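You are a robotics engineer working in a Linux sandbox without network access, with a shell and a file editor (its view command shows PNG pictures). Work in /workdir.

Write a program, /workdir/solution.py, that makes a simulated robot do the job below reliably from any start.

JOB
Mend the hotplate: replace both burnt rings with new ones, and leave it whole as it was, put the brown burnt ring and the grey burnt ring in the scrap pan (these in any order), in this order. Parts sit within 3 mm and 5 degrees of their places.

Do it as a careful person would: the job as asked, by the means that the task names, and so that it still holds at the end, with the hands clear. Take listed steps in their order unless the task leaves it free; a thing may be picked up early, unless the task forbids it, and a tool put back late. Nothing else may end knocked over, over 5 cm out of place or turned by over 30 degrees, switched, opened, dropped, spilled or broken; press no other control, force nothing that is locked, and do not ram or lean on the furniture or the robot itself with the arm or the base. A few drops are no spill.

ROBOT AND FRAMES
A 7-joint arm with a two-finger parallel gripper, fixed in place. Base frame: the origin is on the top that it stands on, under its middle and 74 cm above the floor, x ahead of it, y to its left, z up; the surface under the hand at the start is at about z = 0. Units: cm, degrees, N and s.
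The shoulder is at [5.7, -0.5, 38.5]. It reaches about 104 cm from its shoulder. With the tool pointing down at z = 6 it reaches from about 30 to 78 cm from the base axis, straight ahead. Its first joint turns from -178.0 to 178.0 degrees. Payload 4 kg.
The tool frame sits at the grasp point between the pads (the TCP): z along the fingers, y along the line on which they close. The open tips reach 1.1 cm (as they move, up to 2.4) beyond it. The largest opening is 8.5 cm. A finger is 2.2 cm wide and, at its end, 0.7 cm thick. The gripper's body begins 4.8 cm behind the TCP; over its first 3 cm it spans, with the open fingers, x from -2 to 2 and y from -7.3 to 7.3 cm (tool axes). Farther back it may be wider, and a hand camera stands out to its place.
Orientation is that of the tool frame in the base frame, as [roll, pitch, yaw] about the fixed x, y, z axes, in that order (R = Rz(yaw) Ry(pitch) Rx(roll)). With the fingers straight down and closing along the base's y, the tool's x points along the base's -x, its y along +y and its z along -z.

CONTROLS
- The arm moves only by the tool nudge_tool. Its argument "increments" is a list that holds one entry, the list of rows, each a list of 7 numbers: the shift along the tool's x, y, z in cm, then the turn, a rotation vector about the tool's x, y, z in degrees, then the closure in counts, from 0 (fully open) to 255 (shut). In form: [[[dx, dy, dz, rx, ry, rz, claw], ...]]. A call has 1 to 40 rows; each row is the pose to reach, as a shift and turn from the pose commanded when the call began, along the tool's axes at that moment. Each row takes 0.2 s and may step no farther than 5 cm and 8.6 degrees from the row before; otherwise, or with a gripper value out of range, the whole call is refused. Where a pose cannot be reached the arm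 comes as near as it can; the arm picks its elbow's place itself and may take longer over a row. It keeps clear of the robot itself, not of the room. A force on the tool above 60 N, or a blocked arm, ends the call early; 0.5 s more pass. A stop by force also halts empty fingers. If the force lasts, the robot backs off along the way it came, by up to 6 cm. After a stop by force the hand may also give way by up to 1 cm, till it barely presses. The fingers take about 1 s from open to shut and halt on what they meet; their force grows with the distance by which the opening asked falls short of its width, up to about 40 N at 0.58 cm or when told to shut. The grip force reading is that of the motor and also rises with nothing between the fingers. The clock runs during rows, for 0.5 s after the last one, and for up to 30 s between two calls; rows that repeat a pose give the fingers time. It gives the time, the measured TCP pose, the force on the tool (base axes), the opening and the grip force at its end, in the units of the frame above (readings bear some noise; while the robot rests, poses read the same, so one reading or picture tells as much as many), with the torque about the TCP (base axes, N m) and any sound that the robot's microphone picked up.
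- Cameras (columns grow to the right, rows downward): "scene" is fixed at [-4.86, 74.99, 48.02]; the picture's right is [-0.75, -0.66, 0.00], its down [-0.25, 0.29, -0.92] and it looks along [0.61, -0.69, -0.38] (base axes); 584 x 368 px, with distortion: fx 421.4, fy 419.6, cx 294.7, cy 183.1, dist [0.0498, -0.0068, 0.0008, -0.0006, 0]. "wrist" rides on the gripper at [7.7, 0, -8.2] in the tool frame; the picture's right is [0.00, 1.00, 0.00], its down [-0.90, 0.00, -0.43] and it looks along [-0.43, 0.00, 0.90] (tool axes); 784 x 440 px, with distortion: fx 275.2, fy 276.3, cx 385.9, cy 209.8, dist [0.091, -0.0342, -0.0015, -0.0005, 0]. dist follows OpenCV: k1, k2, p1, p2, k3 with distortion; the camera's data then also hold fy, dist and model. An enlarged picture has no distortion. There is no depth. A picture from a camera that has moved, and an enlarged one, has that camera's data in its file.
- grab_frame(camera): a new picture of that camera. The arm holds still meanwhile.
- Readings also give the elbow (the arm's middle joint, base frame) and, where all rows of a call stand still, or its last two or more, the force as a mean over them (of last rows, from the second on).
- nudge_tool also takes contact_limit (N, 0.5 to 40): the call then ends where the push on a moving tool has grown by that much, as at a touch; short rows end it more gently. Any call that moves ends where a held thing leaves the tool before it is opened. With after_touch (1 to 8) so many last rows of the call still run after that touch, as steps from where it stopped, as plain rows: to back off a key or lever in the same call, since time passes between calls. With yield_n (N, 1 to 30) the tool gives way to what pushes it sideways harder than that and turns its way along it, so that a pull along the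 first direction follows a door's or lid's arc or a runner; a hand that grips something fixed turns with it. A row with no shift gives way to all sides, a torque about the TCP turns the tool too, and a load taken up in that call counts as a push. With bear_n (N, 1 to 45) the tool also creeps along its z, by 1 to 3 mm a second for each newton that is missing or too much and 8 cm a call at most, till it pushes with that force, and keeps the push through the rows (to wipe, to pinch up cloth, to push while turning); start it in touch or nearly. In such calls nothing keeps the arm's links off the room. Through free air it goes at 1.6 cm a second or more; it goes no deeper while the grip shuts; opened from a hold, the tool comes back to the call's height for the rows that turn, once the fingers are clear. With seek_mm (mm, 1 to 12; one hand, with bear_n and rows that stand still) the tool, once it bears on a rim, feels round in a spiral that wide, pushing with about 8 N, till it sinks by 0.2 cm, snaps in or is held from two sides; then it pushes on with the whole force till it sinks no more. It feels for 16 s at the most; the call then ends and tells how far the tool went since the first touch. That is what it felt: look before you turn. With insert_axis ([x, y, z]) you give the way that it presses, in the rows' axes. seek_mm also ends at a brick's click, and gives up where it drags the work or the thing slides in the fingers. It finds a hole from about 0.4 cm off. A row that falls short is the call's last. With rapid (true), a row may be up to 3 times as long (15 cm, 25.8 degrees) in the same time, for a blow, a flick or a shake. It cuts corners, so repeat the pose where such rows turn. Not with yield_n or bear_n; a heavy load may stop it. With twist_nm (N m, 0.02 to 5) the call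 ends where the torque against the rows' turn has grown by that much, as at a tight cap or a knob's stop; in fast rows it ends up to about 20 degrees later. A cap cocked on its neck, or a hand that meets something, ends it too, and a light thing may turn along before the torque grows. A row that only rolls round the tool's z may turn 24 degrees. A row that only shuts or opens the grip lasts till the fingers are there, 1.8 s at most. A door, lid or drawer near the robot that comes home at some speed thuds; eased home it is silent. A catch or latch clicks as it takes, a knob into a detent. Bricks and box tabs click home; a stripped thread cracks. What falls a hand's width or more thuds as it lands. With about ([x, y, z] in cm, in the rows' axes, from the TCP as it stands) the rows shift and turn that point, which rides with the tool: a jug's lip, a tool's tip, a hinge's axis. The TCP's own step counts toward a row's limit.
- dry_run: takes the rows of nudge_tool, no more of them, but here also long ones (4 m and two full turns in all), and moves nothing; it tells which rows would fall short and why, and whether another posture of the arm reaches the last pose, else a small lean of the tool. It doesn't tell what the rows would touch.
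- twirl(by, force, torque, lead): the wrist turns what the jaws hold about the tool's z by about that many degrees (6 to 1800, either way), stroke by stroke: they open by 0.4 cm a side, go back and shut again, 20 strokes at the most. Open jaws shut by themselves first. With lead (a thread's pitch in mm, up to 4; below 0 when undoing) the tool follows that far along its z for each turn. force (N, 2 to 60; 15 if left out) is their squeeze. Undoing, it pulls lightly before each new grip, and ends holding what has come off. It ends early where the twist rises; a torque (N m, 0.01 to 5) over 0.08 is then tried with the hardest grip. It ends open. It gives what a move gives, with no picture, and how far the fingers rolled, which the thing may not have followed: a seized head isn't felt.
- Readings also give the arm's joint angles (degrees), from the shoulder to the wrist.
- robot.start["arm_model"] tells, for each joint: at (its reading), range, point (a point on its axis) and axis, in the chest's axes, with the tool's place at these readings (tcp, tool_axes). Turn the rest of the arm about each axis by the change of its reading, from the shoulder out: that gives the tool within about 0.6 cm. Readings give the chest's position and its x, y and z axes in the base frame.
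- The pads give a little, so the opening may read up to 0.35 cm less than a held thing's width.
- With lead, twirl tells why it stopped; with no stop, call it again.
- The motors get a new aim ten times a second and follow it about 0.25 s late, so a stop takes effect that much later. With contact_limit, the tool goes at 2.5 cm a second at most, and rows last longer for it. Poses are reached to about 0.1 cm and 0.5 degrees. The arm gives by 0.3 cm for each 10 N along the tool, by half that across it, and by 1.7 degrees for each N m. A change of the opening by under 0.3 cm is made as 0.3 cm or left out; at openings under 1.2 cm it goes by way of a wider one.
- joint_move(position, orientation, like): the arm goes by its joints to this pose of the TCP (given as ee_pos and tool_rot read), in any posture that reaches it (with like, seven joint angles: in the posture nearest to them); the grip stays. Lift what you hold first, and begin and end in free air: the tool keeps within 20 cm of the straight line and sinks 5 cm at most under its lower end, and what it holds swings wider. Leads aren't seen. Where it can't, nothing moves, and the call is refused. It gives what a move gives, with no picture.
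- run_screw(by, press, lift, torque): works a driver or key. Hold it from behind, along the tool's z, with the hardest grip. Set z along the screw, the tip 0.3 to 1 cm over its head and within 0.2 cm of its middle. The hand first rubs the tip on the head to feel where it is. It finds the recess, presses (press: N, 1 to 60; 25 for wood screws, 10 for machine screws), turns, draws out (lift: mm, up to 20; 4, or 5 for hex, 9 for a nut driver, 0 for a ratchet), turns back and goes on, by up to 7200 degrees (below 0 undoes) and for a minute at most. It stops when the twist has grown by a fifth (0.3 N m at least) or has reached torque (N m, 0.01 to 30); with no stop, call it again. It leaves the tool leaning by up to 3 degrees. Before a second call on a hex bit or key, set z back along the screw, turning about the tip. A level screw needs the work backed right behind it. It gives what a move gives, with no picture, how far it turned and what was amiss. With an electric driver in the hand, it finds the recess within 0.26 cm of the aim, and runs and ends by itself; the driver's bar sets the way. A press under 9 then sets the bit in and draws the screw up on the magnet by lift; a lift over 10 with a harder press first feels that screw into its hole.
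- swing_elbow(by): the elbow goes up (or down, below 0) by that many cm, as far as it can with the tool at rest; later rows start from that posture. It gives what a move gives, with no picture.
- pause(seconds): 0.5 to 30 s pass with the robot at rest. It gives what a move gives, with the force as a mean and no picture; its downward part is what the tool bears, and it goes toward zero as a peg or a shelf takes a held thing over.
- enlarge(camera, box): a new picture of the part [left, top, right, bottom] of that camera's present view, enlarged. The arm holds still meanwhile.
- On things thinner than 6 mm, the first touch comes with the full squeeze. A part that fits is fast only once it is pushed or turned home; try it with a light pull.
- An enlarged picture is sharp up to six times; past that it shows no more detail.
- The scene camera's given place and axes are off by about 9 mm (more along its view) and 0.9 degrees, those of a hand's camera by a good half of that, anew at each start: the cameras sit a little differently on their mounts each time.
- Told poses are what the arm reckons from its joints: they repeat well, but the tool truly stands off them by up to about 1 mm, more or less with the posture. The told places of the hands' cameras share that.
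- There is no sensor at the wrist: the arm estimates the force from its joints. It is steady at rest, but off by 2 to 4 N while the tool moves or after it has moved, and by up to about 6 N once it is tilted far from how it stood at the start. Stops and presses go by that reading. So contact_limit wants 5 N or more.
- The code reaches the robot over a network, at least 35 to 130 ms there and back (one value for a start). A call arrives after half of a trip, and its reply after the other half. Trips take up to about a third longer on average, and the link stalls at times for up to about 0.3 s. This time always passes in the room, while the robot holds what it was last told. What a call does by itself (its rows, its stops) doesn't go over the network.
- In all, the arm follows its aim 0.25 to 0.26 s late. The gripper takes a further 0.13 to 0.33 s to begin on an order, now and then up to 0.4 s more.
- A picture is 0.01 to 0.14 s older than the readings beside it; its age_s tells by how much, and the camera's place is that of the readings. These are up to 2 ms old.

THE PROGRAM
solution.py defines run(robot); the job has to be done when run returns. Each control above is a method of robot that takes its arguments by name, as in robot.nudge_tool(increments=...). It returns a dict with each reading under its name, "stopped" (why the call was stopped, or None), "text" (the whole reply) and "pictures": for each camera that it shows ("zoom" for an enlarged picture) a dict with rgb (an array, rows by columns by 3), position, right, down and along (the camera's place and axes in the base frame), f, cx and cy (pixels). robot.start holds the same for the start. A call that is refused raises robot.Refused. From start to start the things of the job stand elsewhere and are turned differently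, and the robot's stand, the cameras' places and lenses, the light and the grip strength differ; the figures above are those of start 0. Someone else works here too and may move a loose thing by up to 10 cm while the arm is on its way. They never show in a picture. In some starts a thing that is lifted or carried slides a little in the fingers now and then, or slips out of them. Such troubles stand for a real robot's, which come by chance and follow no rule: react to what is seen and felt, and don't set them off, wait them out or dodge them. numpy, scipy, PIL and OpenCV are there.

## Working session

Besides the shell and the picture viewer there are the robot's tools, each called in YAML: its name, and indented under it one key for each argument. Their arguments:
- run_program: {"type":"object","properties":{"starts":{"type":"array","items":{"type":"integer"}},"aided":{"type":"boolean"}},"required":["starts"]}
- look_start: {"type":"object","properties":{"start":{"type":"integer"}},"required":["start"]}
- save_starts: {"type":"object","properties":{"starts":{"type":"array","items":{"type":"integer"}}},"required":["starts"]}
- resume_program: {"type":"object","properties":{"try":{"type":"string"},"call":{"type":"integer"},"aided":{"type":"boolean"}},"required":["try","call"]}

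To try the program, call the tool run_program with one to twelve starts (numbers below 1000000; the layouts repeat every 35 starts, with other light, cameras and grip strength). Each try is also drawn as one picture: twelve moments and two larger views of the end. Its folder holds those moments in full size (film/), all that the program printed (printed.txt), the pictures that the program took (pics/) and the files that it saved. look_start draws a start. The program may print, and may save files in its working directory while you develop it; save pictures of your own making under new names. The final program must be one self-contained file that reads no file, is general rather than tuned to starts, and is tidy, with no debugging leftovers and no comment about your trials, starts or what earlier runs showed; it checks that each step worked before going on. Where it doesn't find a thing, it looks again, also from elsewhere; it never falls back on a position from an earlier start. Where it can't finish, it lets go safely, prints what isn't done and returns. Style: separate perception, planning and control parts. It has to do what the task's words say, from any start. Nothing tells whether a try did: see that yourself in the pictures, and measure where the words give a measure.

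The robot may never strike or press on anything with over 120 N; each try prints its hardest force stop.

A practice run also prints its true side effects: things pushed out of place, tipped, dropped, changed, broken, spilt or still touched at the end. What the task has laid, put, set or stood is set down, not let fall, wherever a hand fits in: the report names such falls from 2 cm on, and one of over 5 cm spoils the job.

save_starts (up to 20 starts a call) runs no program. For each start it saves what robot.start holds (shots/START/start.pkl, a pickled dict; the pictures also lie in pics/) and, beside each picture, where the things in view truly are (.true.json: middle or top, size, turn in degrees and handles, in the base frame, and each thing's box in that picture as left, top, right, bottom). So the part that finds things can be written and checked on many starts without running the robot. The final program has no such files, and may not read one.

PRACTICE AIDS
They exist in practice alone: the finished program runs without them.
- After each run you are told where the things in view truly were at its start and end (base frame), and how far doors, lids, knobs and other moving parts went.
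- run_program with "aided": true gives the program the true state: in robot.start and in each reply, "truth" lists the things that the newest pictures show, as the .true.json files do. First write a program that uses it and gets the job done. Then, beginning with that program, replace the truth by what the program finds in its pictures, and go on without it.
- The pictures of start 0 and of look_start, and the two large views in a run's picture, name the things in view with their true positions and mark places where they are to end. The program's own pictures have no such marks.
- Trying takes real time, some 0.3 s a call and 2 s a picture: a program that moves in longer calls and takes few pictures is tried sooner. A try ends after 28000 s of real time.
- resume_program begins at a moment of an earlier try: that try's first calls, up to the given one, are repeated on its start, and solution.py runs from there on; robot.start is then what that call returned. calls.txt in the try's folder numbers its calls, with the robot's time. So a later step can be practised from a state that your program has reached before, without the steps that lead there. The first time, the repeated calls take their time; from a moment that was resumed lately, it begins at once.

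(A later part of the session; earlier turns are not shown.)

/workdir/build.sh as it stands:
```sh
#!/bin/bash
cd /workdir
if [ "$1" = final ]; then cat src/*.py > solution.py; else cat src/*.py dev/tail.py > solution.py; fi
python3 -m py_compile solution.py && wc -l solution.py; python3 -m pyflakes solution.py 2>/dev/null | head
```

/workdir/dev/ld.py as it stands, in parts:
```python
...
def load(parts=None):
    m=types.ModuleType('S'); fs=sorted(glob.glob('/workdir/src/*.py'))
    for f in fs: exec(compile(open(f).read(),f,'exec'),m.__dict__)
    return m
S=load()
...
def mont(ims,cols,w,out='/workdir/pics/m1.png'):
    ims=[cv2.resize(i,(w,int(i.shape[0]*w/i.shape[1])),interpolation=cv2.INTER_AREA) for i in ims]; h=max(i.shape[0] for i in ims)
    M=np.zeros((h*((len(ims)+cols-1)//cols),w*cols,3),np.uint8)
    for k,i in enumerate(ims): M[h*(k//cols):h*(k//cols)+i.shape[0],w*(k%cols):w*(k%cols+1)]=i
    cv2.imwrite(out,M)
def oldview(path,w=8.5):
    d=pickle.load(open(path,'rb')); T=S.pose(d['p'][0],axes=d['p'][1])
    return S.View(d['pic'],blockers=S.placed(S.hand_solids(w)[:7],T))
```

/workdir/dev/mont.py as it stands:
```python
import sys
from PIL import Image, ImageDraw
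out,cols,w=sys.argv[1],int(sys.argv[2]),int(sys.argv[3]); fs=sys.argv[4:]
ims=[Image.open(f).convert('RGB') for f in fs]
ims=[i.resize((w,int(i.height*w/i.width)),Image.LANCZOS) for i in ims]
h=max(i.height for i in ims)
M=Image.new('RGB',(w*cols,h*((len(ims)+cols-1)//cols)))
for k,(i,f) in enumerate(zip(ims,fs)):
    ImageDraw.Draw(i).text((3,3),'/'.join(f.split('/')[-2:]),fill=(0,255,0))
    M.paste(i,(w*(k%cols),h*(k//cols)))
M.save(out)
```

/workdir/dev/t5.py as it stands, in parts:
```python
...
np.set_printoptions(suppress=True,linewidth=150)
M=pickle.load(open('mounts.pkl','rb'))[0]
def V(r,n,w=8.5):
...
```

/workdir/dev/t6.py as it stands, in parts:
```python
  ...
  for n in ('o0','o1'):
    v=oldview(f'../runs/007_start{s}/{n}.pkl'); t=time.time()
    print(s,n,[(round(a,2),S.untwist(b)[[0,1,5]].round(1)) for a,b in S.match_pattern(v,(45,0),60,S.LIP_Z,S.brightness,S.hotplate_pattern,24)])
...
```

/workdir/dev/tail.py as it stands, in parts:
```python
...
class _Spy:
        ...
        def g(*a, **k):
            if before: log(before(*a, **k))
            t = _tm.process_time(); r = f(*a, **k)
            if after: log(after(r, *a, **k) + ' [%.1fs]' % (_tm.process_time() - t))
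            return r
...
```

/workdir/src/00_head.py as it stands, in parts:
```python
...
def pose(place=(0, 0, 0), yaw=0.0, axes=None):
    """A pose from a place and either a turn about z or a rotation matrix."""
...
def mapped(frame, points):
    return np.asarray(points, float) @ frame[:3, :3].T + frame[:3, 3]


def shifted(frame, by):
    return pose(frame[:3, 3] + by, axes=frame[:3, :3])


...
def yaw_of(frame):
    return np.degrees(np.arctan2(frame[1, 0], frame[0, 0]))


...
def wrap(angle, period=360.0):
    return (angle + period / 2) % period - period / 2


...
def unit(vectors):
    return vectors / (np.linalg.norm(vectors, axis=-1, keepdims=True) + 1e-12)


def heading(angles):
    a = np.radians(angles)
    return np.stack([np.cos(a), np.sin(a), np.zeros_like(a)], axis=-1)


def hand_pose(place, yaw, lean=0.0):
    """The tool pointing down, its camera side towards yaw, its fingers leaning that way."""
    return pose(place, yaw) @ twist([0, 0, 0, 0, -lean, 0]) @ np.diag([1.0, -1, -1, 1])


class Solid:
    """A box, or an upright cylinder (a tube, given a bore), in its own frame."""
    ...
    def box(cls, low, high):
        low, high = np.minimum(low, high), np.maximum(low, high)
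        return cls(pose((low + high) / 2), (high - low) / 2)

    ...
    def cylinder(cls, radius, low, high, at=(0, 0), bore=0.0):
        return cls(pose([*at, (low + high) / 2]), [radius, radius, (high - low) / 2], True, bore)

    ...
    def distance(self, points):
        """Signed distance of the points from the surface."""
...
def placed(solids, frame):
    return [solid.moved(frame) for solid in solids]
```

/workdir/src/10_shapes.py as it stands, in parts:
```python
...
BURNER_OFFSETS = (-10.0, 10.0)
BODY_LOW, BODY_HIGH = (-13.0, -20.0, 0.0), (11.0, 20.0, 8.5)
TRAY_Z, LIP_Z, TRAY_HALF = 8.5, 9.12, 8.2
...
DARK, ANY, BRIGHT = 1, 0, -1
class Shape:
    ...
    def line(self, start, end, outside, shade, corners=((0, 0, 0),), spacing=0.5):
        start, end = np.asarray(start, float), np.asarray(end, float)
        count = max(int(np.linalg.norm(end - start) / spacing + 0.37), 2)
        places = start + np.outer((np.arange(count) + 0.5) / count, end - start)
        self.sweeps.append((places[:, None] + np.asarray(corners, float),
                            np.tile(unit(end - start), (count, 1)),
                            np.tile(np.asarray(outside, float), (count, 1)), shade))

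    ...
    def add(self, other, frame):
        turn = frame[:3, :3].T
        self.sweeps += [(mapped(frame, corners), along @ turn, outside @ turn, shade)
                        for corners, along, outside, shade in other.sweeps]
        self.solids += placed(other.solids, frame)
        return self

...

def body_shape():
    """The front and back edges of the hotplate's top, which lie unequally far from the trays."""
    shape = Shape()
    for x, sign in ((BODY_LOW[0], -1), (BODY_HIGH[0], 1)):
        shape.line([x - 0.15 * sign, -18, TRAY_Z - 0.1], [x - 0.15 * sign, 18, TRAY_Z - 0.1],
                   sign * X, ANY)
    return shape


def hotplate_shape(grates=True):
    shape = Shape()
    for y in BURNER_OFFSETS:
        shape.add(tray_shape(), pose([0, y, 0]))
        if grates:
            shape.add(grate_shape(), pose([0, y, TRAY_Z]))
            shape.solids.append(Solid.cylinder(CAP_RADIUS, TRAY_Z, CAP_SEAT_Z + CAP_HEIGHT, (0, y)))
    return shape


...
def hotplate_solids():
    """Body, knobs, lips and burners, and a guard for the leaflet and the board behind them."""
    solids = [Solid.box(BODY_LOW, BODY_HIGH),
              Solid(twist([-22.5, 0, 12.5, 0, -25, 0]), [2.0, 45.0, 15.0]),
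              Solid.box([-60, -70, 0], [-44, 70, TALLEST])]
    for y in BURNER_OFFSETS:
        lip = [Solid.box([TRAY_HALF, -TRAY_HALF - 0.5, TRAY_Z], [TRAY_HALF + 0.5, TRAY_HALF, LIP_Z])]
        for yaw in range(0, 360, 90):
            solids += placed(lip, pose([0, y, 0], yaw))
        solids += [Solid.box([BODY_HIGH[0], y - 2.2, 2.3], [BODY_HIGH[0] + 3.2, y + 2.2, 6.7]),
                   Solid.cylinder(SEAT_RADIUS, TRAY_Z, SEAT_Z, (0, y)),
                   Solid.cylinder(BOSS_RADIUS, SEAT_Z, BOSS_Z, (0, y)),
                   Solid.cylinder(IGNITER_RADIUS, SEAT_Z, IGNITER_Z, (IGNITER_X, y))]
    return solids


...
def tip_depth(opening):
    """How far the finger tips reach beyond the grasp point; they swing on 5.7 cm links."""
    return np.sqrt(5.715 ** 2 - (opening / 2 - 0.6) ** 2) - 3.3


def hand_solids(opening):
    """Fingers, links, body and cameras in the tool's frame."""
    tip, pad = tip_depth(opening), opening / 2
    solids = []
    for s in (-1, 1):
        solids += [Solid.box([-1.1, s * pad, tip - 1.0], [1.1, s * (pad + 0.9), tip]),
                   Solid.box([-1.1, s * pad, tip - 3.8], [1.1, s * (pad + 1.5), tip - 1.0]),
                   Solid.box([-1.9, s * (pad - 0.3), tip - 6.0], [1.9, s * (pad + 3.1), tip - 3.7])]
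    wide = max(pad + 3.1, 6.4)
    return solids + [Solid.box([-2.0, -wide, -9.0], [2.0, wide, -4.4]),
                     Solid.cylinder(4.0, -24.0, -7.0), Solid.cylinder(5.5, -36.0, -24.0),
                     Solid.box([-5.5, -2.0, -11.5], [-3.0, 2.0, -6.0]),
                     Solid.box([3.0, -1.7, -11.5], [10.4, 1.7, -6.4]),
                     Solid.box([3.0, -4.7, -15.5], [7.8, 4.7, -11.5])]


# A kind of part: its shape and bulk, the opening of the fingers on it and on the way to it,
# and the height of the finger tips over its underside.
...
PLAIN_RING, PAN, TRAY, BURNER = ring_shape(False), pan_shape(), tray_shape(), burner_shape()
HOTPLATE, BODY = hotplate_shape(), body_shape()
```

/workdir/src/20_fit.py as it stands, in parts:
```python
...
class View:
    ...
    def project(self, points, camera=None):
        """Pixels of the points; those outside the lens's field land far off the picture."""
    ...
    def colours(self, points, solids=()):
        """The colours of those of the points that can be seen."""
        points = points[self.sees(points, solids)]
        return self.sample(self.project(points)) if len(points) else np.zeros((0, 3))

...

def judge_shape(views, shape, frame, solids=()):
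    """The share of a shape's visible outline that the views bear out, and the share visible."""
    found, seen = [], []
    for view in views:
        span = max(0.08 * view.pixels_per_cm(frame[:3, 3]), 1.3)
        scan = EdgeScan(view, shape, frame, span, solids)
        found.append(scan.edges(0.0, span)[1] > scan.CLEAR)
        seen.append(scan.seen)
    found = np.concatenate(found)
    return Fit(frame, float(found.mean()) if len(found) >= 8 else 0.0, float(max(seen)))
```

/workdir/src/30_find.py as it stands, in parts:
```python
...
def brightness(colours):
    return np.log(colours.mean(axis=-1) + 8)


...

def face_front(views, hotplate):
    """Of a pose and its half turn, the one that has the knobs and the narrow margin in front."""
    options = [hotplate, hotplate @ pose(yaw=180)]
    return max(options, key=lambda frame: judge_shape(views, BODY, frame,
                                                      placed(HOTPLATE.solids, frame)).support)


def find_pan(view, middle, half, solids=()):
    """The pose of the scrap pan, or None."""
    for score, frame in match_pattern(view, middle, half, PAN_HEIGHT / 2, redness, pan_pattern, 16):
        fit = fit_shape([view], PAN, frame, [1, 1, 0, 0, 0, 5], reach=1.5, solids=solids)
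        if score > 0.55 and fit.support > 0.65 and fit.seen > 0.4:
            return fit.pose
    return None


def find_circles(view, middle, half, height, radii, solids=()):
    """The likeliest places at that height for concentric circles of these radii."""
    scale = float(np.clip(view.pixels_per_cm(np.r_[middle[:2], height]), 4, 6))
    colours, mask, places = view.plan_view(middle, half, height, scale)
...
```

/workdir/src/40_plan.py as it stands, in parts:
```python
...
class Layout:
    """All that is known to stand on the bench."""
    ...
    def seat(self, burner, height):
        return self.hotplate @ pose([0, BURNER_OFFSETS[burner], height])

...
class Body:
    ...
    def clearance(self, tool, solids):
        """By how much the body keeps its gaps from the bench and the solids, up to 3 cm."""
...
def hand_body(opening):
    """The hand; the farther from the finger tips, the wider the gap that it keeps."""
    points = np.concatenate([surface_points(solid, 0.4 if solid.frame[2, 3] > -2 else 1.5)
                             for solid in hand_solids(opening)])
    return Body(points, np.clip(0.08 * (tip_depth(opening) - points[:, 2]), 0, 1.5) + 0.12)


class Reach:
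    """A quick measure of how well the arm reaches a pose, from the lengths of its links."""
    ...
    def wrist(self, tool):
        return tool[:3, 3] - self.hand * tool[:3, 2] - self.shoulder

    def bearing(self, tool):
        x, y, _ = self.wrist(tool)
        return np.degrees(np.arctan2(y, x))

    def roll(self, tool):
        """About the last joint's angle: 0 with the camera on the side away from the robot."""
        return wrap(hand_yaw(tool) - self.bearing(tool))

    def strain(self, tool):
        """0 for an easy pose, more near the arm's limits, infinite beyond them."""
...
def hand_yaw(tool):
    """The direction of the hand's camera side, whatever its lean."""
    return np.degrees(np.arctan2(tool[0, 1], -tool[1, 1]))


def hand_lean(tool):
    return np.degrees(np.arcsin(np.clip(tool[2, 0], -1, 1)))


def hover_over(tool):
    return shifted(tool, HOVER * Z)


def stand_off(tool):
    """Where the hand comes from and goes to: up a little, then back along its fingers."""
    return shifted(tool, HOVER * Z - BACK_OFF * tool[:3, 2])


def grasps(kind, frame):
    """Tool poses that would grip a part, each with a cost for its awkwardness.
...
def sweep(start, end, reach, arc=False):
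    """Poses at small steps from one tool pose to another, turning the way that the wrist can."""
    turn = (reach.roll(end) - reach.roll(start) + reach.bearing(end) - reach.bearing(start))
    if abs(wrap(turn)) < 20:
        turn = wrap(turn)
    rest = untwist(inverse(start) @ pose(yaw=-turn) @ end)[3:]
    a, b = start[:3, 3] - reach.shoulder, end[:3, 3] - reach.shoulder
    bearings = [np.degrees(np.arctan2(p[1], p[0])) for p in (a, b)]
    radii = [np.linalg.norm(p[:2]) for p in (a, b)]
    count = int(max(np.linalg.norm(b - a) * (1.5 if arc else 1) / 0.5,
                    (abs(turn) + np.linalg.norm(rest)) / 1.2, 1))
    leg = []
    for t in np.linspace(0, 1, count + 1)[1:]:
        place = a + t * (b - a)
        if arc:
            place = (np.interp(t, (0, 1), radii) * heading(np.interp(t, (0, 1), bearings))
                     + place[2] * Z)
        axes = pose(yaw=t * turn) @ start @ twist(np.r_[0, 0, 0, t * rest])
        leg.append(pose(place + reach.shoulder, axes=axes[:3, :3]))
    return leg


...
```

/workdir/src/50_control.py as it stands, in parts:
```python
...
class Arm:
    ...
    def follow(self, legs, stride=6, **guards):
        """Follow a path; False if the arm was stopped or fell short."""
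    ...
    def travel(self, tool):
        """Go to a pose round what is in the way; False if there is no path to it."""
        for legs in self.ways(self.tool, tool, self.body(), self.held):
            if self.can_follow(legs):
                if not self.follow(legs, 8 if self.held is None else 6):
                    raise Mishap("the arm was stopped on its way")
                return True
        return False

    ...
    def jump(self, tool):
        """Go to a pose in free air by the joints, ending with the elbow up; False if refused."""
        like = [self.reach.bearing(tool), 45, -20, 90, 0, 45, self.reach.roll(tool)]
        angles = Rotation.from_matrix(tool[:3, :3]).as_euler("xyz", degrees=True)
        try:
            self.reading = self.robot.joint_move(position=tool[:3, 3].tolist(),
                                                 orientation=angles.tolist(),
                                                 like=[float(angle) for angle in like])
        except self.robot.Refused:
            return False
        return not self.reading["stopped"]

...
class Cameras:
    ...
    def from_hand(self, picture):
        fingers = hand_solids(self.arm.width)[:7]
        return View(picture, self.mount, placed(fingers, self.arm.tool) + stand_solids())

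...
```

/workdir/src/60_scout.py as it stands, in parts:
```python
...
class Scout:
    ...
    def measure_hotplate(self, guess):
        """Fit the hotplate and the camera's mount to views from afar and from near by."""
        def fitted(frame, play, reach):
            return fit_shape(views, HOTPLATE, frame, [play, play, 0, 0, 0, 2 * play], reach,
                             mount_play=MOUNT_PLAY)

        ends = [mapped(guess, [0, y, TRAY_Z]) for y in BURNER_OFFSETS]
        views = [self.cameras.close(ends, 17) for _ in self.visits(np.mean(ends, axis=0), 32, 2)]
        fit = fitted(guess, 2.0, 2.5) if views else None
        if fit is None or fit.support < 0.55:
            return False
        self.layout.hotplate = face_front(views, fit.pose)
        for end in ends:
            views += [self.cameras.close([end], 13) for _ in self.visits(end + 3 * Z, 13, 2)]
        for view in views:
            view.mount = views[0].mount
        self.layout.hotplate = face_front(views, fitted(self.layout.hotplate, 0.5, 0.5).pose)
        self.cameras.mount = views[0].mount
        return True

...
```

```bash
cd /workdir && python3 - <<'E'
p='src/40_plan.py'; s=open(p).read()
s=s.replace('''    count = int(max(np.linalg.norm(b - a) * (1.5 if arc else 1) / 0.5,
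                    (abs(turn) + np.linalg.norm(rest)) / 1.2, 1))
''','''    count = 1 + int(max(np.linalg.norm(b - a) * (1.4 if arc else 1) / 0.5,
                        np.hypot(abs(turn) + abs(rest[2]), np.linalg.norm(rest[:2]))))
''')
open(p,'w').write(s)
p='src/50_control.py'; s=open(p).read()
s=s.replace("self.follow(legs, 8 if self.held is None else 6)","self.follow(legs)")
open(p,'w').write(s)
E
./build.sh; wc -l src/*; python3 dev/fake.py $(seq 0 34)
```

```text
1601 solution.py
  149 src/00_head.py
  224 src/10_shapes.py
  186 src/20_fit.py
  202 src/30_find.py
  339 src/40_plan.py
  169 src/50_control.py
  125 src/60_scout.py
  134 src/70_job.py
 1528 total
0 cpu 4 robot 283 0/38->78 0/83->78 0/83->99 0/88->-97 0/-102->-97 0/-12->-52 0/-57->-97 0/-87->-82 10/-81->-80 -20/9->37 0/68->63 0/-7->33 20/-75->0 10/-80->-14
1 cpu 4 robot 288 0/31->68 0/61->72 0/76->70 -10/12->42 0/42->31 0/68->31 0/23->-14 0/-7->56 0/68->93 -20/-3->17 0/56->-7 0/-14->23 30/50->12 20/-90->-42
2 cpu 5 robot 295 0/21->50 0/51->63 0/66->61 0/4->81 0/63->51 0/50->21 0/5->-24 0/-25->37 0/35->39 -20/65->-64 0/37->-25 0/-24->5 20/-16->-14 0/-21->-28
3 cpu 4 robot 297 0/26->60 0/56->67 0/71->78 0/-26->-94 0/37->26 0/60->26 0/15->-19 0/-15->49 0/90->90 0/96->-105 0/49->-15 0/-19->15 30/92->19 20/-84->-32
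Not done: the new ring cannot be reached
4 cpu 3 robot 179 0/43->86 0/88->82 0/88->89 -10/86->-116 0/-98->-92 0/-4->-47 0/-49->-92 -10/-83->-51 -10/-55->15 NONE NONE
5 cpu 4 robot 282 0/32->71 0/77->74 10/68->27 0/81->62 0/74->77 0/71->32 0/26->-13 0/-19->-29 -10/-30->9 0/28->71 0/-29->-19 0/-13->26 30/49->26 20/-121->-45
6 cpu 4 robot 297 0/26->60 0/56->67 0/71->78 0/88->-94 0/37->26 0/60->26 0/15->-19 0/-15->49 0/45->49 0/36->75 0/79->15 0/-19->15 20/87->9 10/4->5
7 cpu 4 robot 287 0/32->71 0/77->74 10/68->8 -10/39->-82 0/-106->-103 0/-19->-58 0/-64->-13 0/-19->-29 -10/-30->9 0/-61->86 0/-29->-19 0/-13->-64 20/-9->-1 20/-121->-54
8 cpu 4 robot 295 0/32->71 0/77->74 10/68->27 -10/-10->-82 0/-106->-103 0/-19->-58 0/-64->-13 0/-19->-29 0/11->10 0/74->-94 0/-59->-49 0/-13->-64 30/-61->7 20/-82->-13
9 cpu 4 robot 292 0/38->78 0/83->78 0/98->99 0/24->-67 0/-102->-97 0/-12->-52 0/-57->-97 0/-87->-82 10/-81->-80 -20/51->-115 0/-82->-87 0/-97->-57 30/-79->0 20/-86->-19
10 cpu 3 robot 281 0/21->48 0/51->63 0/66->73 -10/13->-91 0/33->21 0/48->21 0/3->-24 -10/-22->29 -10/27->34 -10/29->40 -10/29->-22 0/-24->3 10/-2->-0 -10/34->114
11 cpu 4 robot 288 0/30->63 0/60->70 0/75->69 0/60->-105 0/40->30 0/63->30 0/18->-15 -10/-10->42 -10/41->42 -10/37->15 -10/42->-10 0/-15->18 20/29->28 -10/42->125
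12 cpu 4 robot 283 0/32->71 0/77->74 10/68->29 -10/11->-67 0/44->47 0/71->32 0/26->-13 0/-19->-29 -10/-30->9 0/-41->-94 0/-59->-49 0/-13->26 30/52->22 20/-121->-34
13 cpu 7 robot 300 0/32->70 0/77->73 -10/72->68 -10/46->-82 0/43->47 0/70->32 0/25->-13 0/-20->-28 0/-50->-67 0/64->-95 0/-58->-50 0/-13->25 30/-93->-9 20/-68->-10
14 cpu 4 robot 290 0/34->73 0/79->75 -10/73->69 0/-3->94 0/75->79 0/73->34 0/28->-11 0/-17->-26 0/-47->-54 -30/17->41 0/-26->-17 0/-11->28 30/-92->-26 20/-71->-42
15 cpu 3 robot 287 0/36->74 0/81->76 0/81->74 -10/37->-49 0/46->51 0/74->36 0/29->-9 -20/-11->-54 -10/-51->7 -30/1->-58 -20/-54->-11 0/-9->29 10/94->17 -10/47->83
16 cpu 3 robot 302 0/-18->17 0/12->-54 -10/-56->-61 0/-67->-3 0/-54->12 0/17->-18 0/-28->-63 0/-58->-69 -10/-67->-64 NONE 38/0->-75 20/-1->89 0/-39->-28 0/-63->-28 -10/-76->-78 -10/-93->-81
17 cpu 3 robot 294 0/29->64 0/59->70 0/74->69 -10/34->-84 0/40->29 0/64->29 0/19->-16 0/-11->51 0/94->92 -10/-35->-76 0/51->-11 0/-16->19 10/26->19 0/2->-1
18 cpu 2 robot 275 0/30->63 0/60->70 0/75->69 0/40->90 0/70->60 0/63->30 0/18->-15 -10/-10->42 -10/41->42 -10/-9->67 -10/42->-10 0/-15->18 10/26->-2 -10/42->112
Not done: the new ring cannot be reached
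19 cpu 1 robot 57 0/-18->17 0/12->-54 0/-48->-44 NONE NONE
20 cpu 2 robot 293 0/-23->14 0/7->-56 0/-53->-93 0/-30->112 0/-56->7 0/14->-23 0/-31->-68 0/-61->-72 0/-76->-70 10/-46->-51 0/-42->-31 0/-68->-31 -10/-29->-28 -10/-95->-67
Not done: the burnt ring could not be put in its place
21 cpu 8 robot 353 0/32->71 0/77->74 10/68->27 -20/37->-91 0/-106->-103 0/-19->-58 0/-64->-13 0/-19->-29 -10/-30->9 0/-58->86 0/-29->-19 0/-13->-64 20/-41->-21 NONE -10/9->9 NONE -10/9->9 NONE -10/9->9 NONE -10/9->9 NONE -10/9->9 NONE -10/9->9
22 cpu 3 robot 285 0/28->63 0/58->69 -10/67->64 -20/39->123 0/69->58 0/63->28 0/18->-17 0/-12->54 0/48->52 0/45->78 0/84->18 0/-17->18 20/-92->-22 10/26->27
23 cpu 4 robot 299 0/28->63 0/58->69 10/63->7 -10/-20->-58 0/39->28 0/63->28 0/18->-17 0/-12->54 0/48->47 0/45->-102 0/54->-12 0/-17->18 30/45->-3 30/-64->-44
24 cpu 5 robot 294 0/19->49 0/49->61 0/64->58 -10/71->-38 0/31->19 0/49->19 0/4->-26 0/-26->38 0/34->27 0/-32->64 0/68->4 0/-26->4 20/16->24 10/32->21
25 cpu 4 robot 297 0/26->60 0/56->67 0/71->78 -10/27->-88 0/37->26 0/60->26 0/15->-19 0/-15->49 0/90->90 0/24->-90 0/49->-15 0/-19->15 20/87->2 20/-84->-53
26 cpu 4 robot 280 0/43->87 0/88->83 0/88->89 -10/9->-71 0/-97->-92 0/-3->-47 0/-48->-92 0/-93->-73 10/-72->-75 -20/-5->-49 0/-73->-93 0/-92->-48 30/-74->-25 20/-81->-42
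27 cpu 4 robot 287 0/21->53 0/51->63 0/66->59 -20/-6->99 0/63->51 0/53->21 0/8->-24 0/-22->43 0/38->36 0/-27->98 0/73->8 0/-24->8 30/88->13 20/48->-9
28 cpu 5 robot 303 0/19->49 0/49->61 0/64->60 -10/58->-95 0/31->19 0/49->19 0/4->-26 0/-26->38 0/34->27 0/26->-101 0/38->-26 0/-26->4 20/-17->-17 10/-21->-18
29 cpu 4 robot 280 0/32->71 0/77->74 10/68->8 0/60->-88 0/-106->-103 0/-19->-58 0/-64->-13 0/-19->-29 0/-49->-68 -10/-33->-43 0/-29->-19 0/-13->-64 30/-64->5 20/-70->-31
Not done: the new ring cannot be reached
30 cpu 1 robot 55 0/31->68 0/61->72 0/76->70 NONE NONE
31 cpu 4 robot 288 0/11->37 0/41->54 0/71->79 0/63->71 0/54->41 0/37->11 0/-8->-34 0/-38->27 0/22->16 0/73->22 0/27->-38 0/-34->-8 10/-91->-27 0/-29->-29
32 cpu 4 robot 291 0/21->53 0/51->63 0/66->63 0/62->66 0/63->51 0/53->21 0/8->-24 0/-22->43 0/38->45 0/-52->68 0/73->8 0/-24->8 20/87->16 10/18->13
33 cpu 4 robot 294 0/28->63 0/58->69 10/63->3 0/34->-92 0/39->28 0/63->28 0/18->-17 0/-12->54 0/48->47 0/-80->78 0/84->18 0/-17->18 30/-69->-9 20/-73->-26
34 cpu 4 robot 287 0/32->71 0/77->74 10/68->8 0/98->-103 0/-106->-103 0/-19->-58 0/-64->-13 0/-19->-29 0/11->10 0/-5->-94 0/-59->-49 0/-13->-64 20/-9->-4 10/-89->-35
```

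```bash
cd /workdir/dev && cat > t7.py <<'E'
from ld import *
np.set_printoptions(suppress=True,linewidth=150)
Ms=pickle.load(open('mounts.pkl','rb'))
def V(s,n,w=8.5):
    v=oldview(f'../runs/007_start{s}/{n}.pkl',w); v.mount=Ms[s]; return v
H={0:S.pose([50,7,0],90),13:S.pose([47.35,-23.35,0],45),18:S.pose([40,12,0],90)}
for s in H:
    for n in [f'z{i}' for i in range(7)]:
        v=V(s,n); print(s,n,[round(S.judge_shape([v],S.BODY,f,S.placed(S.HOTPLATE.solids,f)).support,2) for f in (H[s],H[s]@S.pose(yaw=180))],end=' | ')
    print()
def orth(v,F,z,ur,vr,s,grid):
    us=np.arange(*ur,1/s); vs=np.arange(*vr,1/s); uu,vv=np.meshgrid(us,vs)
    P=S.mapped(F,np.stack([vv,uu,0*uu+z],-1))
    q=v.project(P).astype(np.float32); im=cv2.remap(v.rgb,q,None,cv2.INTER_CUBIC).clip(0,255)[...,::-1]
    im=np.ascontiguousarray((255*(im/255)**.65).astype(np.uint8)); ov=im.copy()
    for u in np.arange(ur[0],ur[1],grid):
        x=int(round((u-ur[0])*s)); cv2.line(ov,(x,0),(x,9999),(0,255,0),1); cv2.putText(im,'%g'%u,(x+1,10),0,.35,(0,255,255))
    for u in np.arange(vr[0],vr[1],grid):
        y=int(round((u-vr[0])*s)); cv2.line(ov,(0,y),(9999,y),(0,255,0),1); cv2.putText(im,'%g'%u,(1,y-1),0,.35,(0,255,255))
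    return cv2.addWeighted(im,.82,ov,.18,0)
mont([orth(V(13,'z0'),H[13],6.2,(4,16),(9,17),40,1),orth(V(0,'k0'),H[0],6.2,(4,16),(9,17),40,1),orth(V(18,'z0'),H[18],6.2,(4,16),(9,17),40,1)],3,480)
E
python3 t7.py
```

```text
0 z0 [0.0, 0.13] | 0 z1 [0.34, 0.17] | 0 z2 [0.32, 0.05] | 0 z3 [0.34, 0.41] | 0 z4 [0.0, 0.05] | 0 z5 [0.0, 0.0] | 0 z6 [0.0, 0.64] | 
13 z0 [0.03, 0.16] | 13 z1 [0.47, 0.5] | 13 z2 [0.08, 0.05] | 13 z3 [0.28, 0.39] | 13 z4 [0.0, 0.07] | 13 z5 [0.0, 0.0] | 13 z6 [0.0, 0.1] | 
18 z0 [0.05, 0.16] | 18 z1 [0.07, 0.45] | 18 z2 [0.2, 0.06] | 18 z3 [0.15, 0.49] | 18 z4 [0.0, 0.06] | 18 z5 [0.02, 0.0] | 18 z6 [0.03, 0.25] | 
```

View /workdir/pics/m1.png

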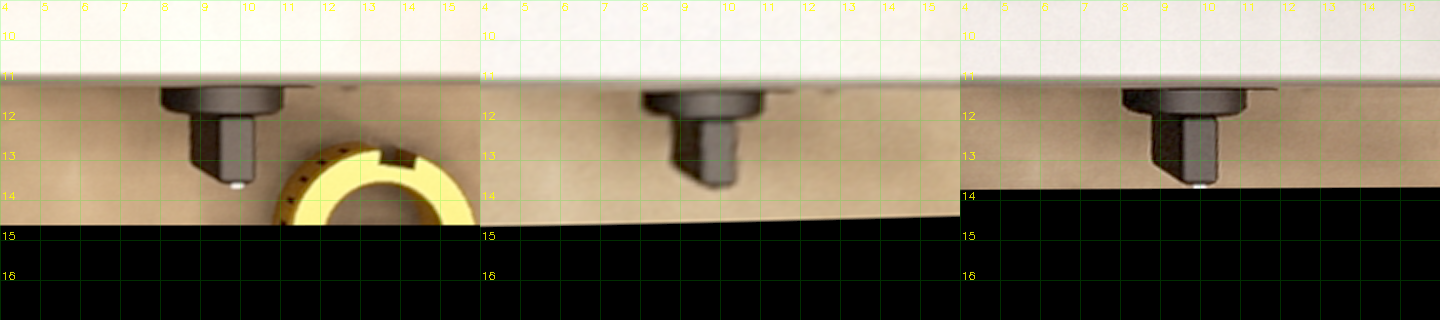

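```bash
cd /workdir && python3 - <<'E'
p='src/10_shapes.py'; s=open(p).read()
s=s.replace('''        shape.line([x - 0.15 * sign, -18, TRAY_Z - 0.1], [x - 0.15 * sign, 18, TRAY_Z - 0.1],
                   sign * X, ANY)
''','''        shape.line([x, -18, TRAY_Z], [x, 18, TRAY_Z], sign * X, ANY, (-0.2 * sign * X, -0.2 * Z))
''')
s=s.replace('''        solids += [Solid.box([BODY_HIGH[0], y - 2.2, 2.3], [BODY_HIGH[0] + 3.2, y + 2.2, 6.7]),
''','''        solids += [Solid.box([BODY_HIGH[0], y - 1.8, 2.7], [BODY_HIGH[0] + 1.1, y + 1.8, 6.3]),
                   Solid.box([BODY_HIGH[0], y - 0.7, 2.7], [BODY_HIGH[0] + 2.8, y + 0.7, 6.3]),
''')
open(p,'w').write(s)
p='src/20_fit.py'; s=open(p).read()
s=s.replace('def judge_shape(views, shape, frame, solids=()):','def judge_shape(views, shape, frame, solids=(), within=0.08):')
s=s.replace('span = max(0.08 * view','span = max(within * view')
open(p,'w').write(s)
p='src/30_find.py'; s=open(p).read()
s=s.replace('''placed(HOTPLATE.solids, frame)).support)''','''placed(HOTPLATE.solids, frame), 0.25).support)''')
open(p,'w').write(s)
E
cd dev; sed -i 's/S.placed(S.HOTPLATE.solids,f))/S.placed(S.HOTPLATE.solids,f),.25)/' t7.py; python3 t7.py; cd ..; ./build.sh;  python3 dev/fake.py 4 19 30; python3 dev/fake.py 21; grep -v "#" /tmp/log.txt | grep . | tail -22
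```

```text
0 z0 [0.97, 0.53] | 0 z1 [0.51, 0.23] | 0 z2 [0.75, 0.05] | 0 z3 [0.52, 0.4] | 0 z4 [0.8, 0.05] | 0 z5 [1.0, 0.0] | 0 z6 [0.05, 0.64] | 
13 z0 [0.48, 0.56] | 13 z1 [0.49, 0.55] | 13 z2 [0.72, 0.05] | 13 z3 [0.51, 0.4] | 13 z4 [0.78, 0.07] | 13 z5 [0.98, 0.0] | 13 z6 [0.0, 0.58] | 
18 z0 [0.58, 0.53] | 18 z1 [0.51, 0.49] | 18 z2 [0.8, 0.14] | 18 z3 [0.67, 0.5] | 18 z4 [0.78, 0.09] | 18 z5 [0.98, 0.0] | 18 z6 [0.13, 0.66] | 
1601 solution.py
4 cpu 5 robot 316 0/43->86 0/88->82 0/88->89 -10/86->-116 0/-98->-92 0/-4->-47 0/-49->-92 -10/-83->-51 -10/-55->15 NONE -30/-23->57 38/-99->111 -10/63->35 0/-2->41 10/47->31 10/-95->-50
19 cpu 4 robot 286 0/-18->17 0/12->-54 0/-48->-44 10/90->-22 0/-54->12 0/17->-18 0/-28->-63 0/-58->-69 -10/-67->-64 30/38->-89 0/-69->-58 0/-63->-28 0/1->-1 -10/-22->7
Not done: the new ring cannot be reached
30 cpu 1 robot 55 0/31->68 0/61->72 0/76->70 NONE NONE
21 cpu 4 robot 290 0/32->71 0/77->74 -10/72->75 -20/50->-76 0/44->47 0/71->32 0/26->-13 0/-19->-29 -10/-30->9 0/-58->86 0/-29->-19 0/-13->26 20/-95->-21 10/-101->27
 PLAN yaw 99 lean -20 roll 50->-76 open 7.0 goal (60.00 12.00 9.90 y90.0 t0.0) [0.2s]
MOVE cap from (63.80 17.00 8.50 y90.0 t0.0)
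 PLAN yaw 60 lean 0 roll 44->47 open 6.6 goal (60.00 12.00 10.90 y90.0 t0.0) [0.1s]
MOVE grate from (40.00 12.00 9.40 y135.0 t0.0)
 PLAN yaw 90 lean 0 roll 71->32 open 5.5 goal (60.00 12.00 8.50 y90.0 t0.0) [0.1s]
MOVE grate from (40.00 12.00 8.50 y90.0 t0.0)
 PLAN yaw 45 lean 0 roll 26->-13 open 5.5 goal (60.00 12.00 9.40 y45.0 t0.0) [0.1s]
MOVE cap from (40.00 12.00 10.90 y90.0 t0.0)
 PLAN yaw -0 lean 0 roll -19->-29 open 7.4 goal (35.00 15.80 8.50 y90.0 t0.0) [0.1s]
MOVE burnt ring from (40.00 12.00 9.90 y90.0 t0.0)
 PLAN yaw -15 lean -10 roll -30->9 open 7.0 goal (47.50 29.00 0.00 y150.0 t0.0) [0.5s]
MOVE new ring from (21.60 26.10 0.00 y-14.0 t0.0)
 PLAN yaw 1 lean 0 roll -58->86 open 7.0 goal (40.00 12.00 9.90 y90.0 t0.0) [0.2s]
MOVE cap from (35.00 15.80 8.50 y90.0 t0.0)
 PLAN yaw -0 lean 0 roll -29->-19 open 6.6 goal (40.00 12.00 10.90 y90.0 t0.0) [0.1s]
MOVE grate from (60.00 12.00 9.40 y45.0 t0.0)
 PLAN yaw -0 lean 0 roll -13->26 open 5.5 goal (40.00 12.00 8.50 y90.0 t0.0) [0.1s]
MOVE burnt ring from (67.50 29.00 0.00 y105.0 t0.0)
 PLAN yaw -60 lean 20 roll -95->-21 open 7.0 goal (83.49 18.34 0.40 y160.0 t0.0) [0.4s]
MOVE burnt ring from (47.50 29.00 0.00 y150.0 t0.0)
 PLAN yaw -60 lean 10 roll -101->27 open 7.0 goal (77.51 18.86 0.40 y-110.0 t0.0) [0.4s]
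END cpu 5
```

```bash
cd /workdir && python3 - <<'E'
p='src/30_find.py'; s=open(p).read()
a=s.index('def face_front'); b=s.index('def find_pan')
s=s[:a]+'''def face_front(views, hotplate):
    """Of a pose and its half turn, the one that has the dark knobs in front; None if neither has."""
    knobs = np.array([[BODY_HIGH[0] + x, y, 6.0] for x in (1.2, 1.6, 2.0) for y in BURNER_OFFSETS])

    def darkness(frame):
        solids = placed(HOTPLATE.solids + [Solid.box(BODY_LOW, BODY_HIGH)], frame)
        steps = [0.0]
        for view in views:
            left, knob, right = (view.colours(mapped(frame, knobs + y * Y), solids) for y in (-4, 0, 4))
            if min(len(left), len(knob), len(right)) > 1:
                left, knob, right = (np.median(brightness(c)) for c in (left, knob, right))
                steps.append(min(left, right) - knob)
        return max(steps)

    best = max((hotplate, hotplate @ pose(yaw=180)), key=darkness)
    return best if darkness(best) > 0.3 else None


'''+s[b:]
open(p,'w').write(s)
p='src/10_shapes.py'; s=open(p).read()
a=s.index('def body_shape'); b=s.index('def hotplate_shape')
s=s[:a]+s[b:]
s=s.replace('HOTPLATE, BODY = hotplate_shape(), body_shape()','HOTPLATE = hotplate_shape()')
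open(p,'w').write(s)
p='src/20_fit.py'; s=open(p).read()
s=s.replace('def judge_shape(views, shape, frame, solids=(), within=0.08):','def judge_shape(views, shape, frame, solids=()):')
s=s.replace('span = max(within * view','span = max(0.08 * view')
open(p,'w').write(s)
p='src/60_scout.py'; s=open(p).read()
s=s.replace('''        self.layout.hotplate = face_front(views, fit.pose)
''','''        self.layout.hotplate = face_front(views, fit.pose)
        if self.layout.hotplate is None:
            return False
''')
s=s.replace("face_front(views, fitted(self.layout.hotplate, 0.5, 0.5).pose)","fitted(self.layout.hotplate, 0.5, 0.5).pose")
open(p,'w').write(s)
E
cd dev; cat > t8.py <<'E'
from ld import *
np.set_printoptions(suppress=True,linewidth=150)
Ms=pickle.load(open('mounts.pkl','rb'))
def V(s,n,w=8.5):
    v=oldview(f'../runs/007_start{s}/{n}.pkl',w); v.mount=Ms[s]; return v
H={0:S.pose([50,7,0],90),13:S.pose([47.35,-23.35,0],45),18:S.pose([40,12,0],90)}
for s in H:
    print([None if (f:=S.face_front([V(s,n)],H[s])) is None else round(S.yaw_of(f)) for n in [f'z{i}' for i in range(7)]+['o0','o1']])
R=S.Reach(pickle.load(open('../shots/30/start.pkl','rb')))
L=S.Layout(); L.hotplate=S.pose([45,12,0],90)
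L.add(S.GRATE,L.seat(1,8.5)); L.add(S.GRATE,L.seat(1,9.4)@S.pose(yaw=45))
a=L.add(S.NEW_RING,S.pose([18,16.4,0],9)); b=L.add(S.NEW_RING,S.pose([15.8,24.3,0],-1))
for rem in (0,1,2):
    if rem==1: L.parts.remove(b)
    if rem==2: L.parts=[a]; L.add(S.GRATE,L.seat(0,8.5))
    sol=L.solids(a); B=S.hand_body(6.0); out=[]
    for c,t in S.grasps(a.kind,a.pose):
        w=R.wrist(t)
        if np.linalg.norm(w)>R.near and np.linalg.norm(w[:2])>17: out.append((round(min(B.clearance(x,sol) for x in(t,S.hover_over(t),S.stand_off(t))),2),round(S.hand_yaw(t)),round(S.hand_lean(t)),round(R.roll(t)),round(np.linalg.norm(w)-R.near,1),round(R.strain(S.stand_off(t)),1)))
    print(np.array(sorted(out)[::-1][:7]))
E
python3 t8.py
```

```text
[90, 90, 90, 90, 90, None, None, 90, None]
[45, None, 45, 45, 45, 45, 45, None, None]
[90, 90, 90, 90, 90, None, None, 90, None]
[[  -0.51   69.    -30.      8.     12.9     0.  ]
 [  -0.51 -111.     30.   -172.     12.9      inf]
 [  -0.62  -96.     58.   -167.     25.5      inf]
 [  -0.62 -141.     10.    168.      1.9      inf]
 [  -0.65  -96.     52.   -167.     23.       inf]
 [  -0.65  -96.     52.   -167.     22.8      inf]
 [  -0.66 -171.     10.    144.      0.8     4.5 ]]
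[[  -0.51   69.    -30.      8.     12.9     0.  ]
 [  -0.51 -111.     30.   -172.     12.9      inf]
 [  -0.62  -96.     58.   -167.     25.5      inf]
 [  -0.62 -141.     10.    168.      1.9      inf]
 [  -0.65  -96.     52.   -167.     23.       inf]
 [  -0.65  -96.     52.   -167.     22.8      inf]
 [  -0.66 -171.     10.    144.      0.8     4.5 ]]
[[  -0.47 -141.     10.    168.      1.9      inf]
 [  -0.51   69.    -30.      8.     12.9     0.  ]
 [  -0.51 -111.     30.   -172.     12.9      inf]
 [  -0.62  -96.     58.   -167.     25.5      inf]
 [  -0.65  -96.     52.   -167.     23.       inf]
 [  -0.65  -96.     52.   -167.     22.8      inf]
 [  -0.66 -156.     10.    157.      1.5      inf]]
```

```bash
cd /workdir/dev; cat > t9.py <<'E'
from ld import *
np.set_printoptions(suppress=True,linewidth=150)
R=S.Reach(pickle.load(open('../shots/30/start.pkl','rb')))
L=S.Layout(); L.hotplate=S.pose([45,12,0],90)
L.add(S.GRATE,L.seat(0,8.5)); 
sol=L.solids(); B=S.hand_body(6.0); out=[]
for yaw in range(0,360,5):
  for lean in range(-40,60,5):
    sine=np.sin(np.radians(lean)); t=S.hand_pose(np.array([18,16.4,0])+.8*sine*S.heading(yaw)+(.3+1.1*abs(sine))*S.Z,yaw,lean); t=S.shifted(t,-S.tip_depth(5.2)*t[:3,2])
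    w=R.wrist(t)
    if np.linalg.norm(w)>R.near and np.linalg.norm(w[:2])>17:
        P=np.concatenate([S.mapped(x,B.points) for x in (t,S.hover_over(t))]); g=np.tile(B.gaps,2)
        D=np.array([s.distance(P)-g for s in sol]); i,j=np.unravel_index(D.argmin(),D.shape)
        out.append((round(D.min(),2),yaw,lean,round(R.roll(t)),round(np.linalg.norm(w)-R.near,1),i,*B.points[j%len(B.points)].round(1),round(g[j],2)))
print(np.array(sorted(out)[::-1][:24]))
E
python3 t9.py; cd ..; python3 dev/mont.py pics/m1.png 2 780 shots/30/pics/000_scene.png shots/26/pics/000_scene.png
```

```text
[[  -0.72  230.     10.    177.      2.1     1.      8.9     1.7    -6.4     0.78]
 [  -0.72  225.     10.    173.      2.1     1.      8.9     1.7    -6.4     0.78]
 [  -0.73   50.    -10.     -3.      2.1     4.      8.9     1.7    -6.4     0.78]
 [  -0.76  235.     10.   -179.      2.2     4.     -2.     -6.4    -5.6     0.71]
 [  -0.76   55.    -10.      1.      2.2     4.      2.      6.4    -5.6     0.71]
 [  -0.77  220.     10.    169.      2.      1.      7.4     1.7    -6.4     0.78]
 [  -0.85  265.     50.   -166.     21.9     4.      0.7    -6.4    -7.8     0.9 ]
 [  -0.85  225.     15.    174.      4.9     4.     -2.     -6.4    -5.6     0.71]
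 [  -0.89  265.     55.   -166.     24.3     4.      0.7    -6.4    -7.8     0.9 ]
 [  -0.91  270.     55.   -164.     23.7     1.      0.6     6.1    -3.      0.51]
 [  -0.93  220.     15.    170.      4.8     4.     -5.5    -2.     -7.4     0.86]
 [  -0.96  240.     10.   -175.      2.1     1.      2.      6.4    -4.4     0.62]
 [  -0.96   60.    -10.      5.      2.1     1.     -2.     -6.4    -4.4     0.62]
 [  -0.97  215.     10.    165.      1.9     1.      7.4     1.7    -6.4     0.78]
 [  -0.97  210.     10.    161.      1.8     1.      7.4     1.7    -6.4     0.78]
 [  -0.97  205.     10.    157.      1.6     1.      7.4     1.7    -6.4     0.78]
 [  -0.97  200.     10.    153.      1.4     1.      7.4     1.7    -6.4     0.78]
 [  -0.97  195.     10.    149.      1.2     1.      7.4     0.6    -6.4     0.78]
 [  -0.97  190.     10.    145.      0.9     1.      7.4     0.6    -6.4     0.78]
 [  -0.97  185.     10.    141.      0.6     1.      7.4    -0.6    -6.4     0.78]
 [  -0.97  180.     10.    137.      0.3     1.      7.4    -1.7    -6.4     0.78]
 [  -0.99  230.     15.    177.      4.9     4.     -2.     -6.4    -5.6     0.71]
 [  -1.07  265.     45.   -165.     19.5     1.      2.      6.4    -4.4     0.62]
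 [  -1.08  245.     15.   -172.      4.8     4.     -2.     -6.4    -5.6     0.71]]
```

View /workdir/pics/m1.png

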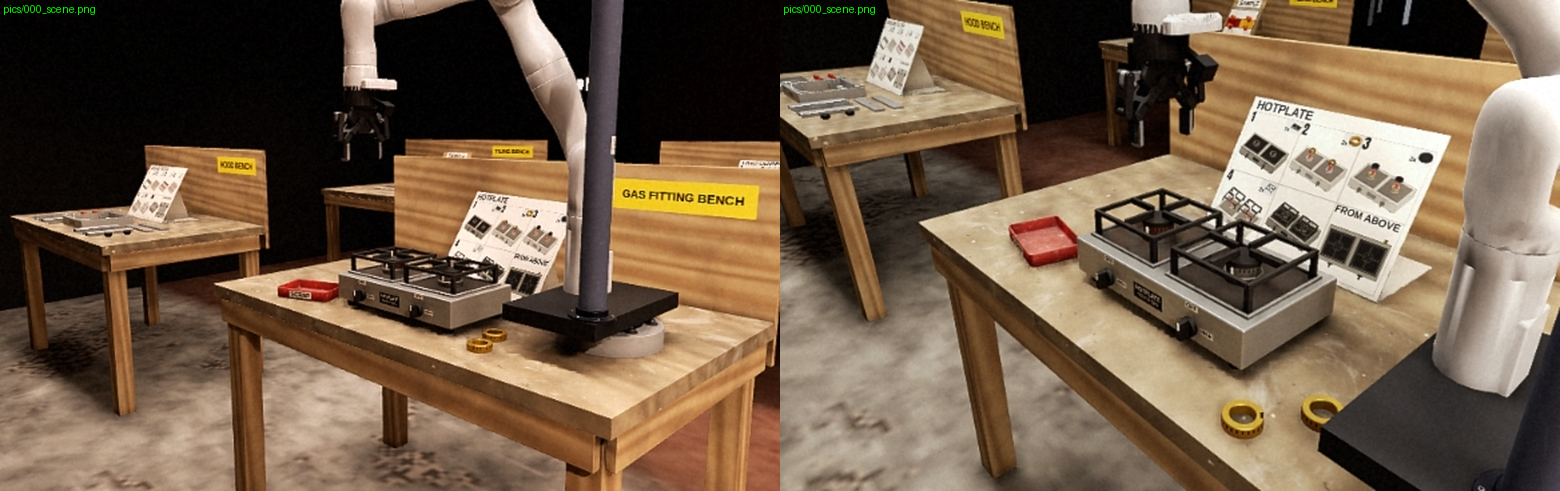

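```bash
cd /workdir && python3 - <<'E'
p='src/10_shapes.py'; s=open(p).read()
a=s.index('def hand_solids'); b=s.index('# A kind of part')
s=s[:a]+'''def finger_solids(opening):
    """Pads, finger backs and the links that carry them, in the tool's frame."""
    def link(start, end, half_width):
        start, end = np.array([0, *start]), np.array([0, *end])
        along = unit(end - start)
        return Solid(pose((start + end) / 2, axes=np.array([X, np.cross(along, X), along]).T),
                     [half_width, 0.6, np.linalg.norm(end - start) / 2 + 0.5])

    tip, pad = tip_depth(opening), opening / 2
    knuckle = (5.6 + 0.6 * min(opening / 5, 1), -6.4 - 0.27 * opening)
    finger = [Solid.box([-1.1, pad, tip - 1.0], [1.1, pad + 0.9, tip]),
              Solid.box([-1.1, pad, tip - 3.8], [1.1, pad + 1.5, tip - 1.0]),
              Solid.box([-1.4, pad, tip - 5.6], [1.4, pad + 2.6, tip - 3.8]),
              link((1.3, -7.75), (pad + 0.75, tip - 4.45), 2.0),
              link(knuckle, (pad + 2.55, tip - 5.1), 1.4), link((3.0, -8.35), knuckle, 1.4)]
    return finger + placed(finger, pose(yaw=180))


def hand_solids(opening):
    """Fingers, palm, wrist and camera in the tool's frame."""
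    return finger_solids(opening) + [
        Solid.box([-2.0, -3.8, -9.0], [2.0, 3.8, -6.2]),
        Solid.cylinder(4.0, -24.0, -7.0), Solid.cylinder(5.5, -36.0, -24.0),
        Solid.box([-5.5, -2.0, -11.5], [-3.0, 2.0, -6.0]),
        Solid.box([3.0, -1.7, -11.5], [10.4, 1.7, -6.4]),
        Solid.box([3.0, -4.7, -15.5], [7.8, 4.7, -11.5])]


'''+s[b:]
open(p,'w').write(s)
p='src/50_control.py'; s=open(p).read()
s=s.replace("hand_solids(self.arm.width)[:7]","finger_solids(self.arm.width)")
s=s.replace("self.reach.roll(tool)]","self.reach.roll(tool) + 10]")
open(p,'w').write(s)
p='src/40_plan.py'; s=open(p).read()
s=s.replace('''"""About the last joint's angle: 0 with the camera on the side away from the robot."""
        return wrap(hand_yaw(tool) - self.bearing(tool))''','''"""About the last joint's angle, near 0 with the camera on the side away from the robot."""
        return wrap(hand_yaw(tool) - self.bearing(tool) - 20)''')
open(p,'w').write(s)
p='dev/ld.py'; s=open(p).read()
s=s.replace("S.hand_solids(w)[:7]","S.finger_solids(w)"); open(p,'w').write(s)
E
./build.sh; python3 dev/fake.py 4 30
```

```text
1618 solution.py
4 cpu 5 robot 301 0/23->66 0/68->62 0/68->69 -10/66->-136 0/32->38 0/66->23 0/21->-22 -10/-23->-71 -10/-75->-5 45/147->85 -10/-71->-23 0/-22->21 10/27->11 10/-100->-70
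Not done: the new ring cannot be reached
30 cpu 1 robot 55 0/11->48 0/41->52 0/56->50 NONE NONE
```

run_program:
  starts: [11]
  aided: true

```text
start 11: the program ran to its end; ended at 150 s after 104 calls; force stops 0; side effects: hp old0 is still touched; picture: runs/009_start11/film.png
truly, at the start (base frame, cm): new flame ring middle [32.1, 31.2, 0.8], turned 20.0 degrees; burner cap middle [50.0, 12.0, 11.7], turned 180.0 degrees; pan grate middle [50.0, 12.0, 11.3], turned 180.0 degrees; new flame ring middle [10.7, 26.1, 0.8], turned -101.0 degrees; burner cap middle [30.0, 12.0, 11.7], turned 180.0 degrees; pan grate middle [30.0, 12.0, 11.3], turned 180.0 degrees; burnt ring middle [50.0, 12.0, 10.7], turned 180.0 degrees; burnt ring middle [30.0, 12.0, 10.7], turned 180.0 degrees; scrap top [76.2, 21.6, 0.4], turned -169.0 degrees; salvaged hotplate middle [40.0, 11.0, 5.6], turned 180.0 degrees; salvaged hotplate left knob middle [50.0, 24.1, 4.5], turned to 0.0 degrees (shut 0.0, open 90.0); leaflet middle [42.2, -17.7, 13.3], turned 177.0 degrees; salvaged hotplate right knob middle [30.0, 24.1, 4.5], turned to 0.0 degrees (shut 0.0, open 90.0)
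truly, at the end (base frame, cm): new flame ring middle [32.1, 31.2, 0.8], turned 20.0 degrees; burner cap middle [53.9, 16.9, 9.3], turned -165.0 degrees; pan grate middle [30.2, 12.0, 12.2], turned -135.0 degrees; new flame ring middle [10.7, 26.1, 0.8], turned -101.0 degrees; burner cap middle [30.0, 12.0, 11.7], turned 180.0 degrees; pan grate middle [30.0, 12.0, 11.3], turned 180.0 degrees; burnt ring middle [69.7, 6.4, 8.9], turned 165.0 degrees; burnt ring middle [30.0, 12.0, 10.7], turned 180.0 degrees; scrap top [76.2, 21.6, 0.4], turned -169.0 degrees; scrap pan middle [76.2, 21.6, 1.5], turned -169.0 degrees; salvaged hotplate left knob middle [50.0, 24.1, 4.5], turned to 0.0 degrees (shut 0.0, open 90.0); salvaged hotplate middle [40.0, 11.0, 5.6], turned 180.0 degrees; leaflet middle [42.2, -17.7, 13.3], turned 177.0 degrees; salvaged hotplate right knob middle [30.0, 24.1, 4.5], turned to 0.0 degrees (shut 0.0, open 90.0)
truly, parts that move: salvaged hotplate left knob turns from 0 (shut) to 90 (open) degrees: 0 at the start, 0 to 0 on the way, 0 at the end; salvaged hotplate right knob turns from 0 (shut) to 90 (open) degrees: 0 at the start, 0 to 0 on the way, 0 at the end
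Not done: the burnt ring does not go down into its place
```

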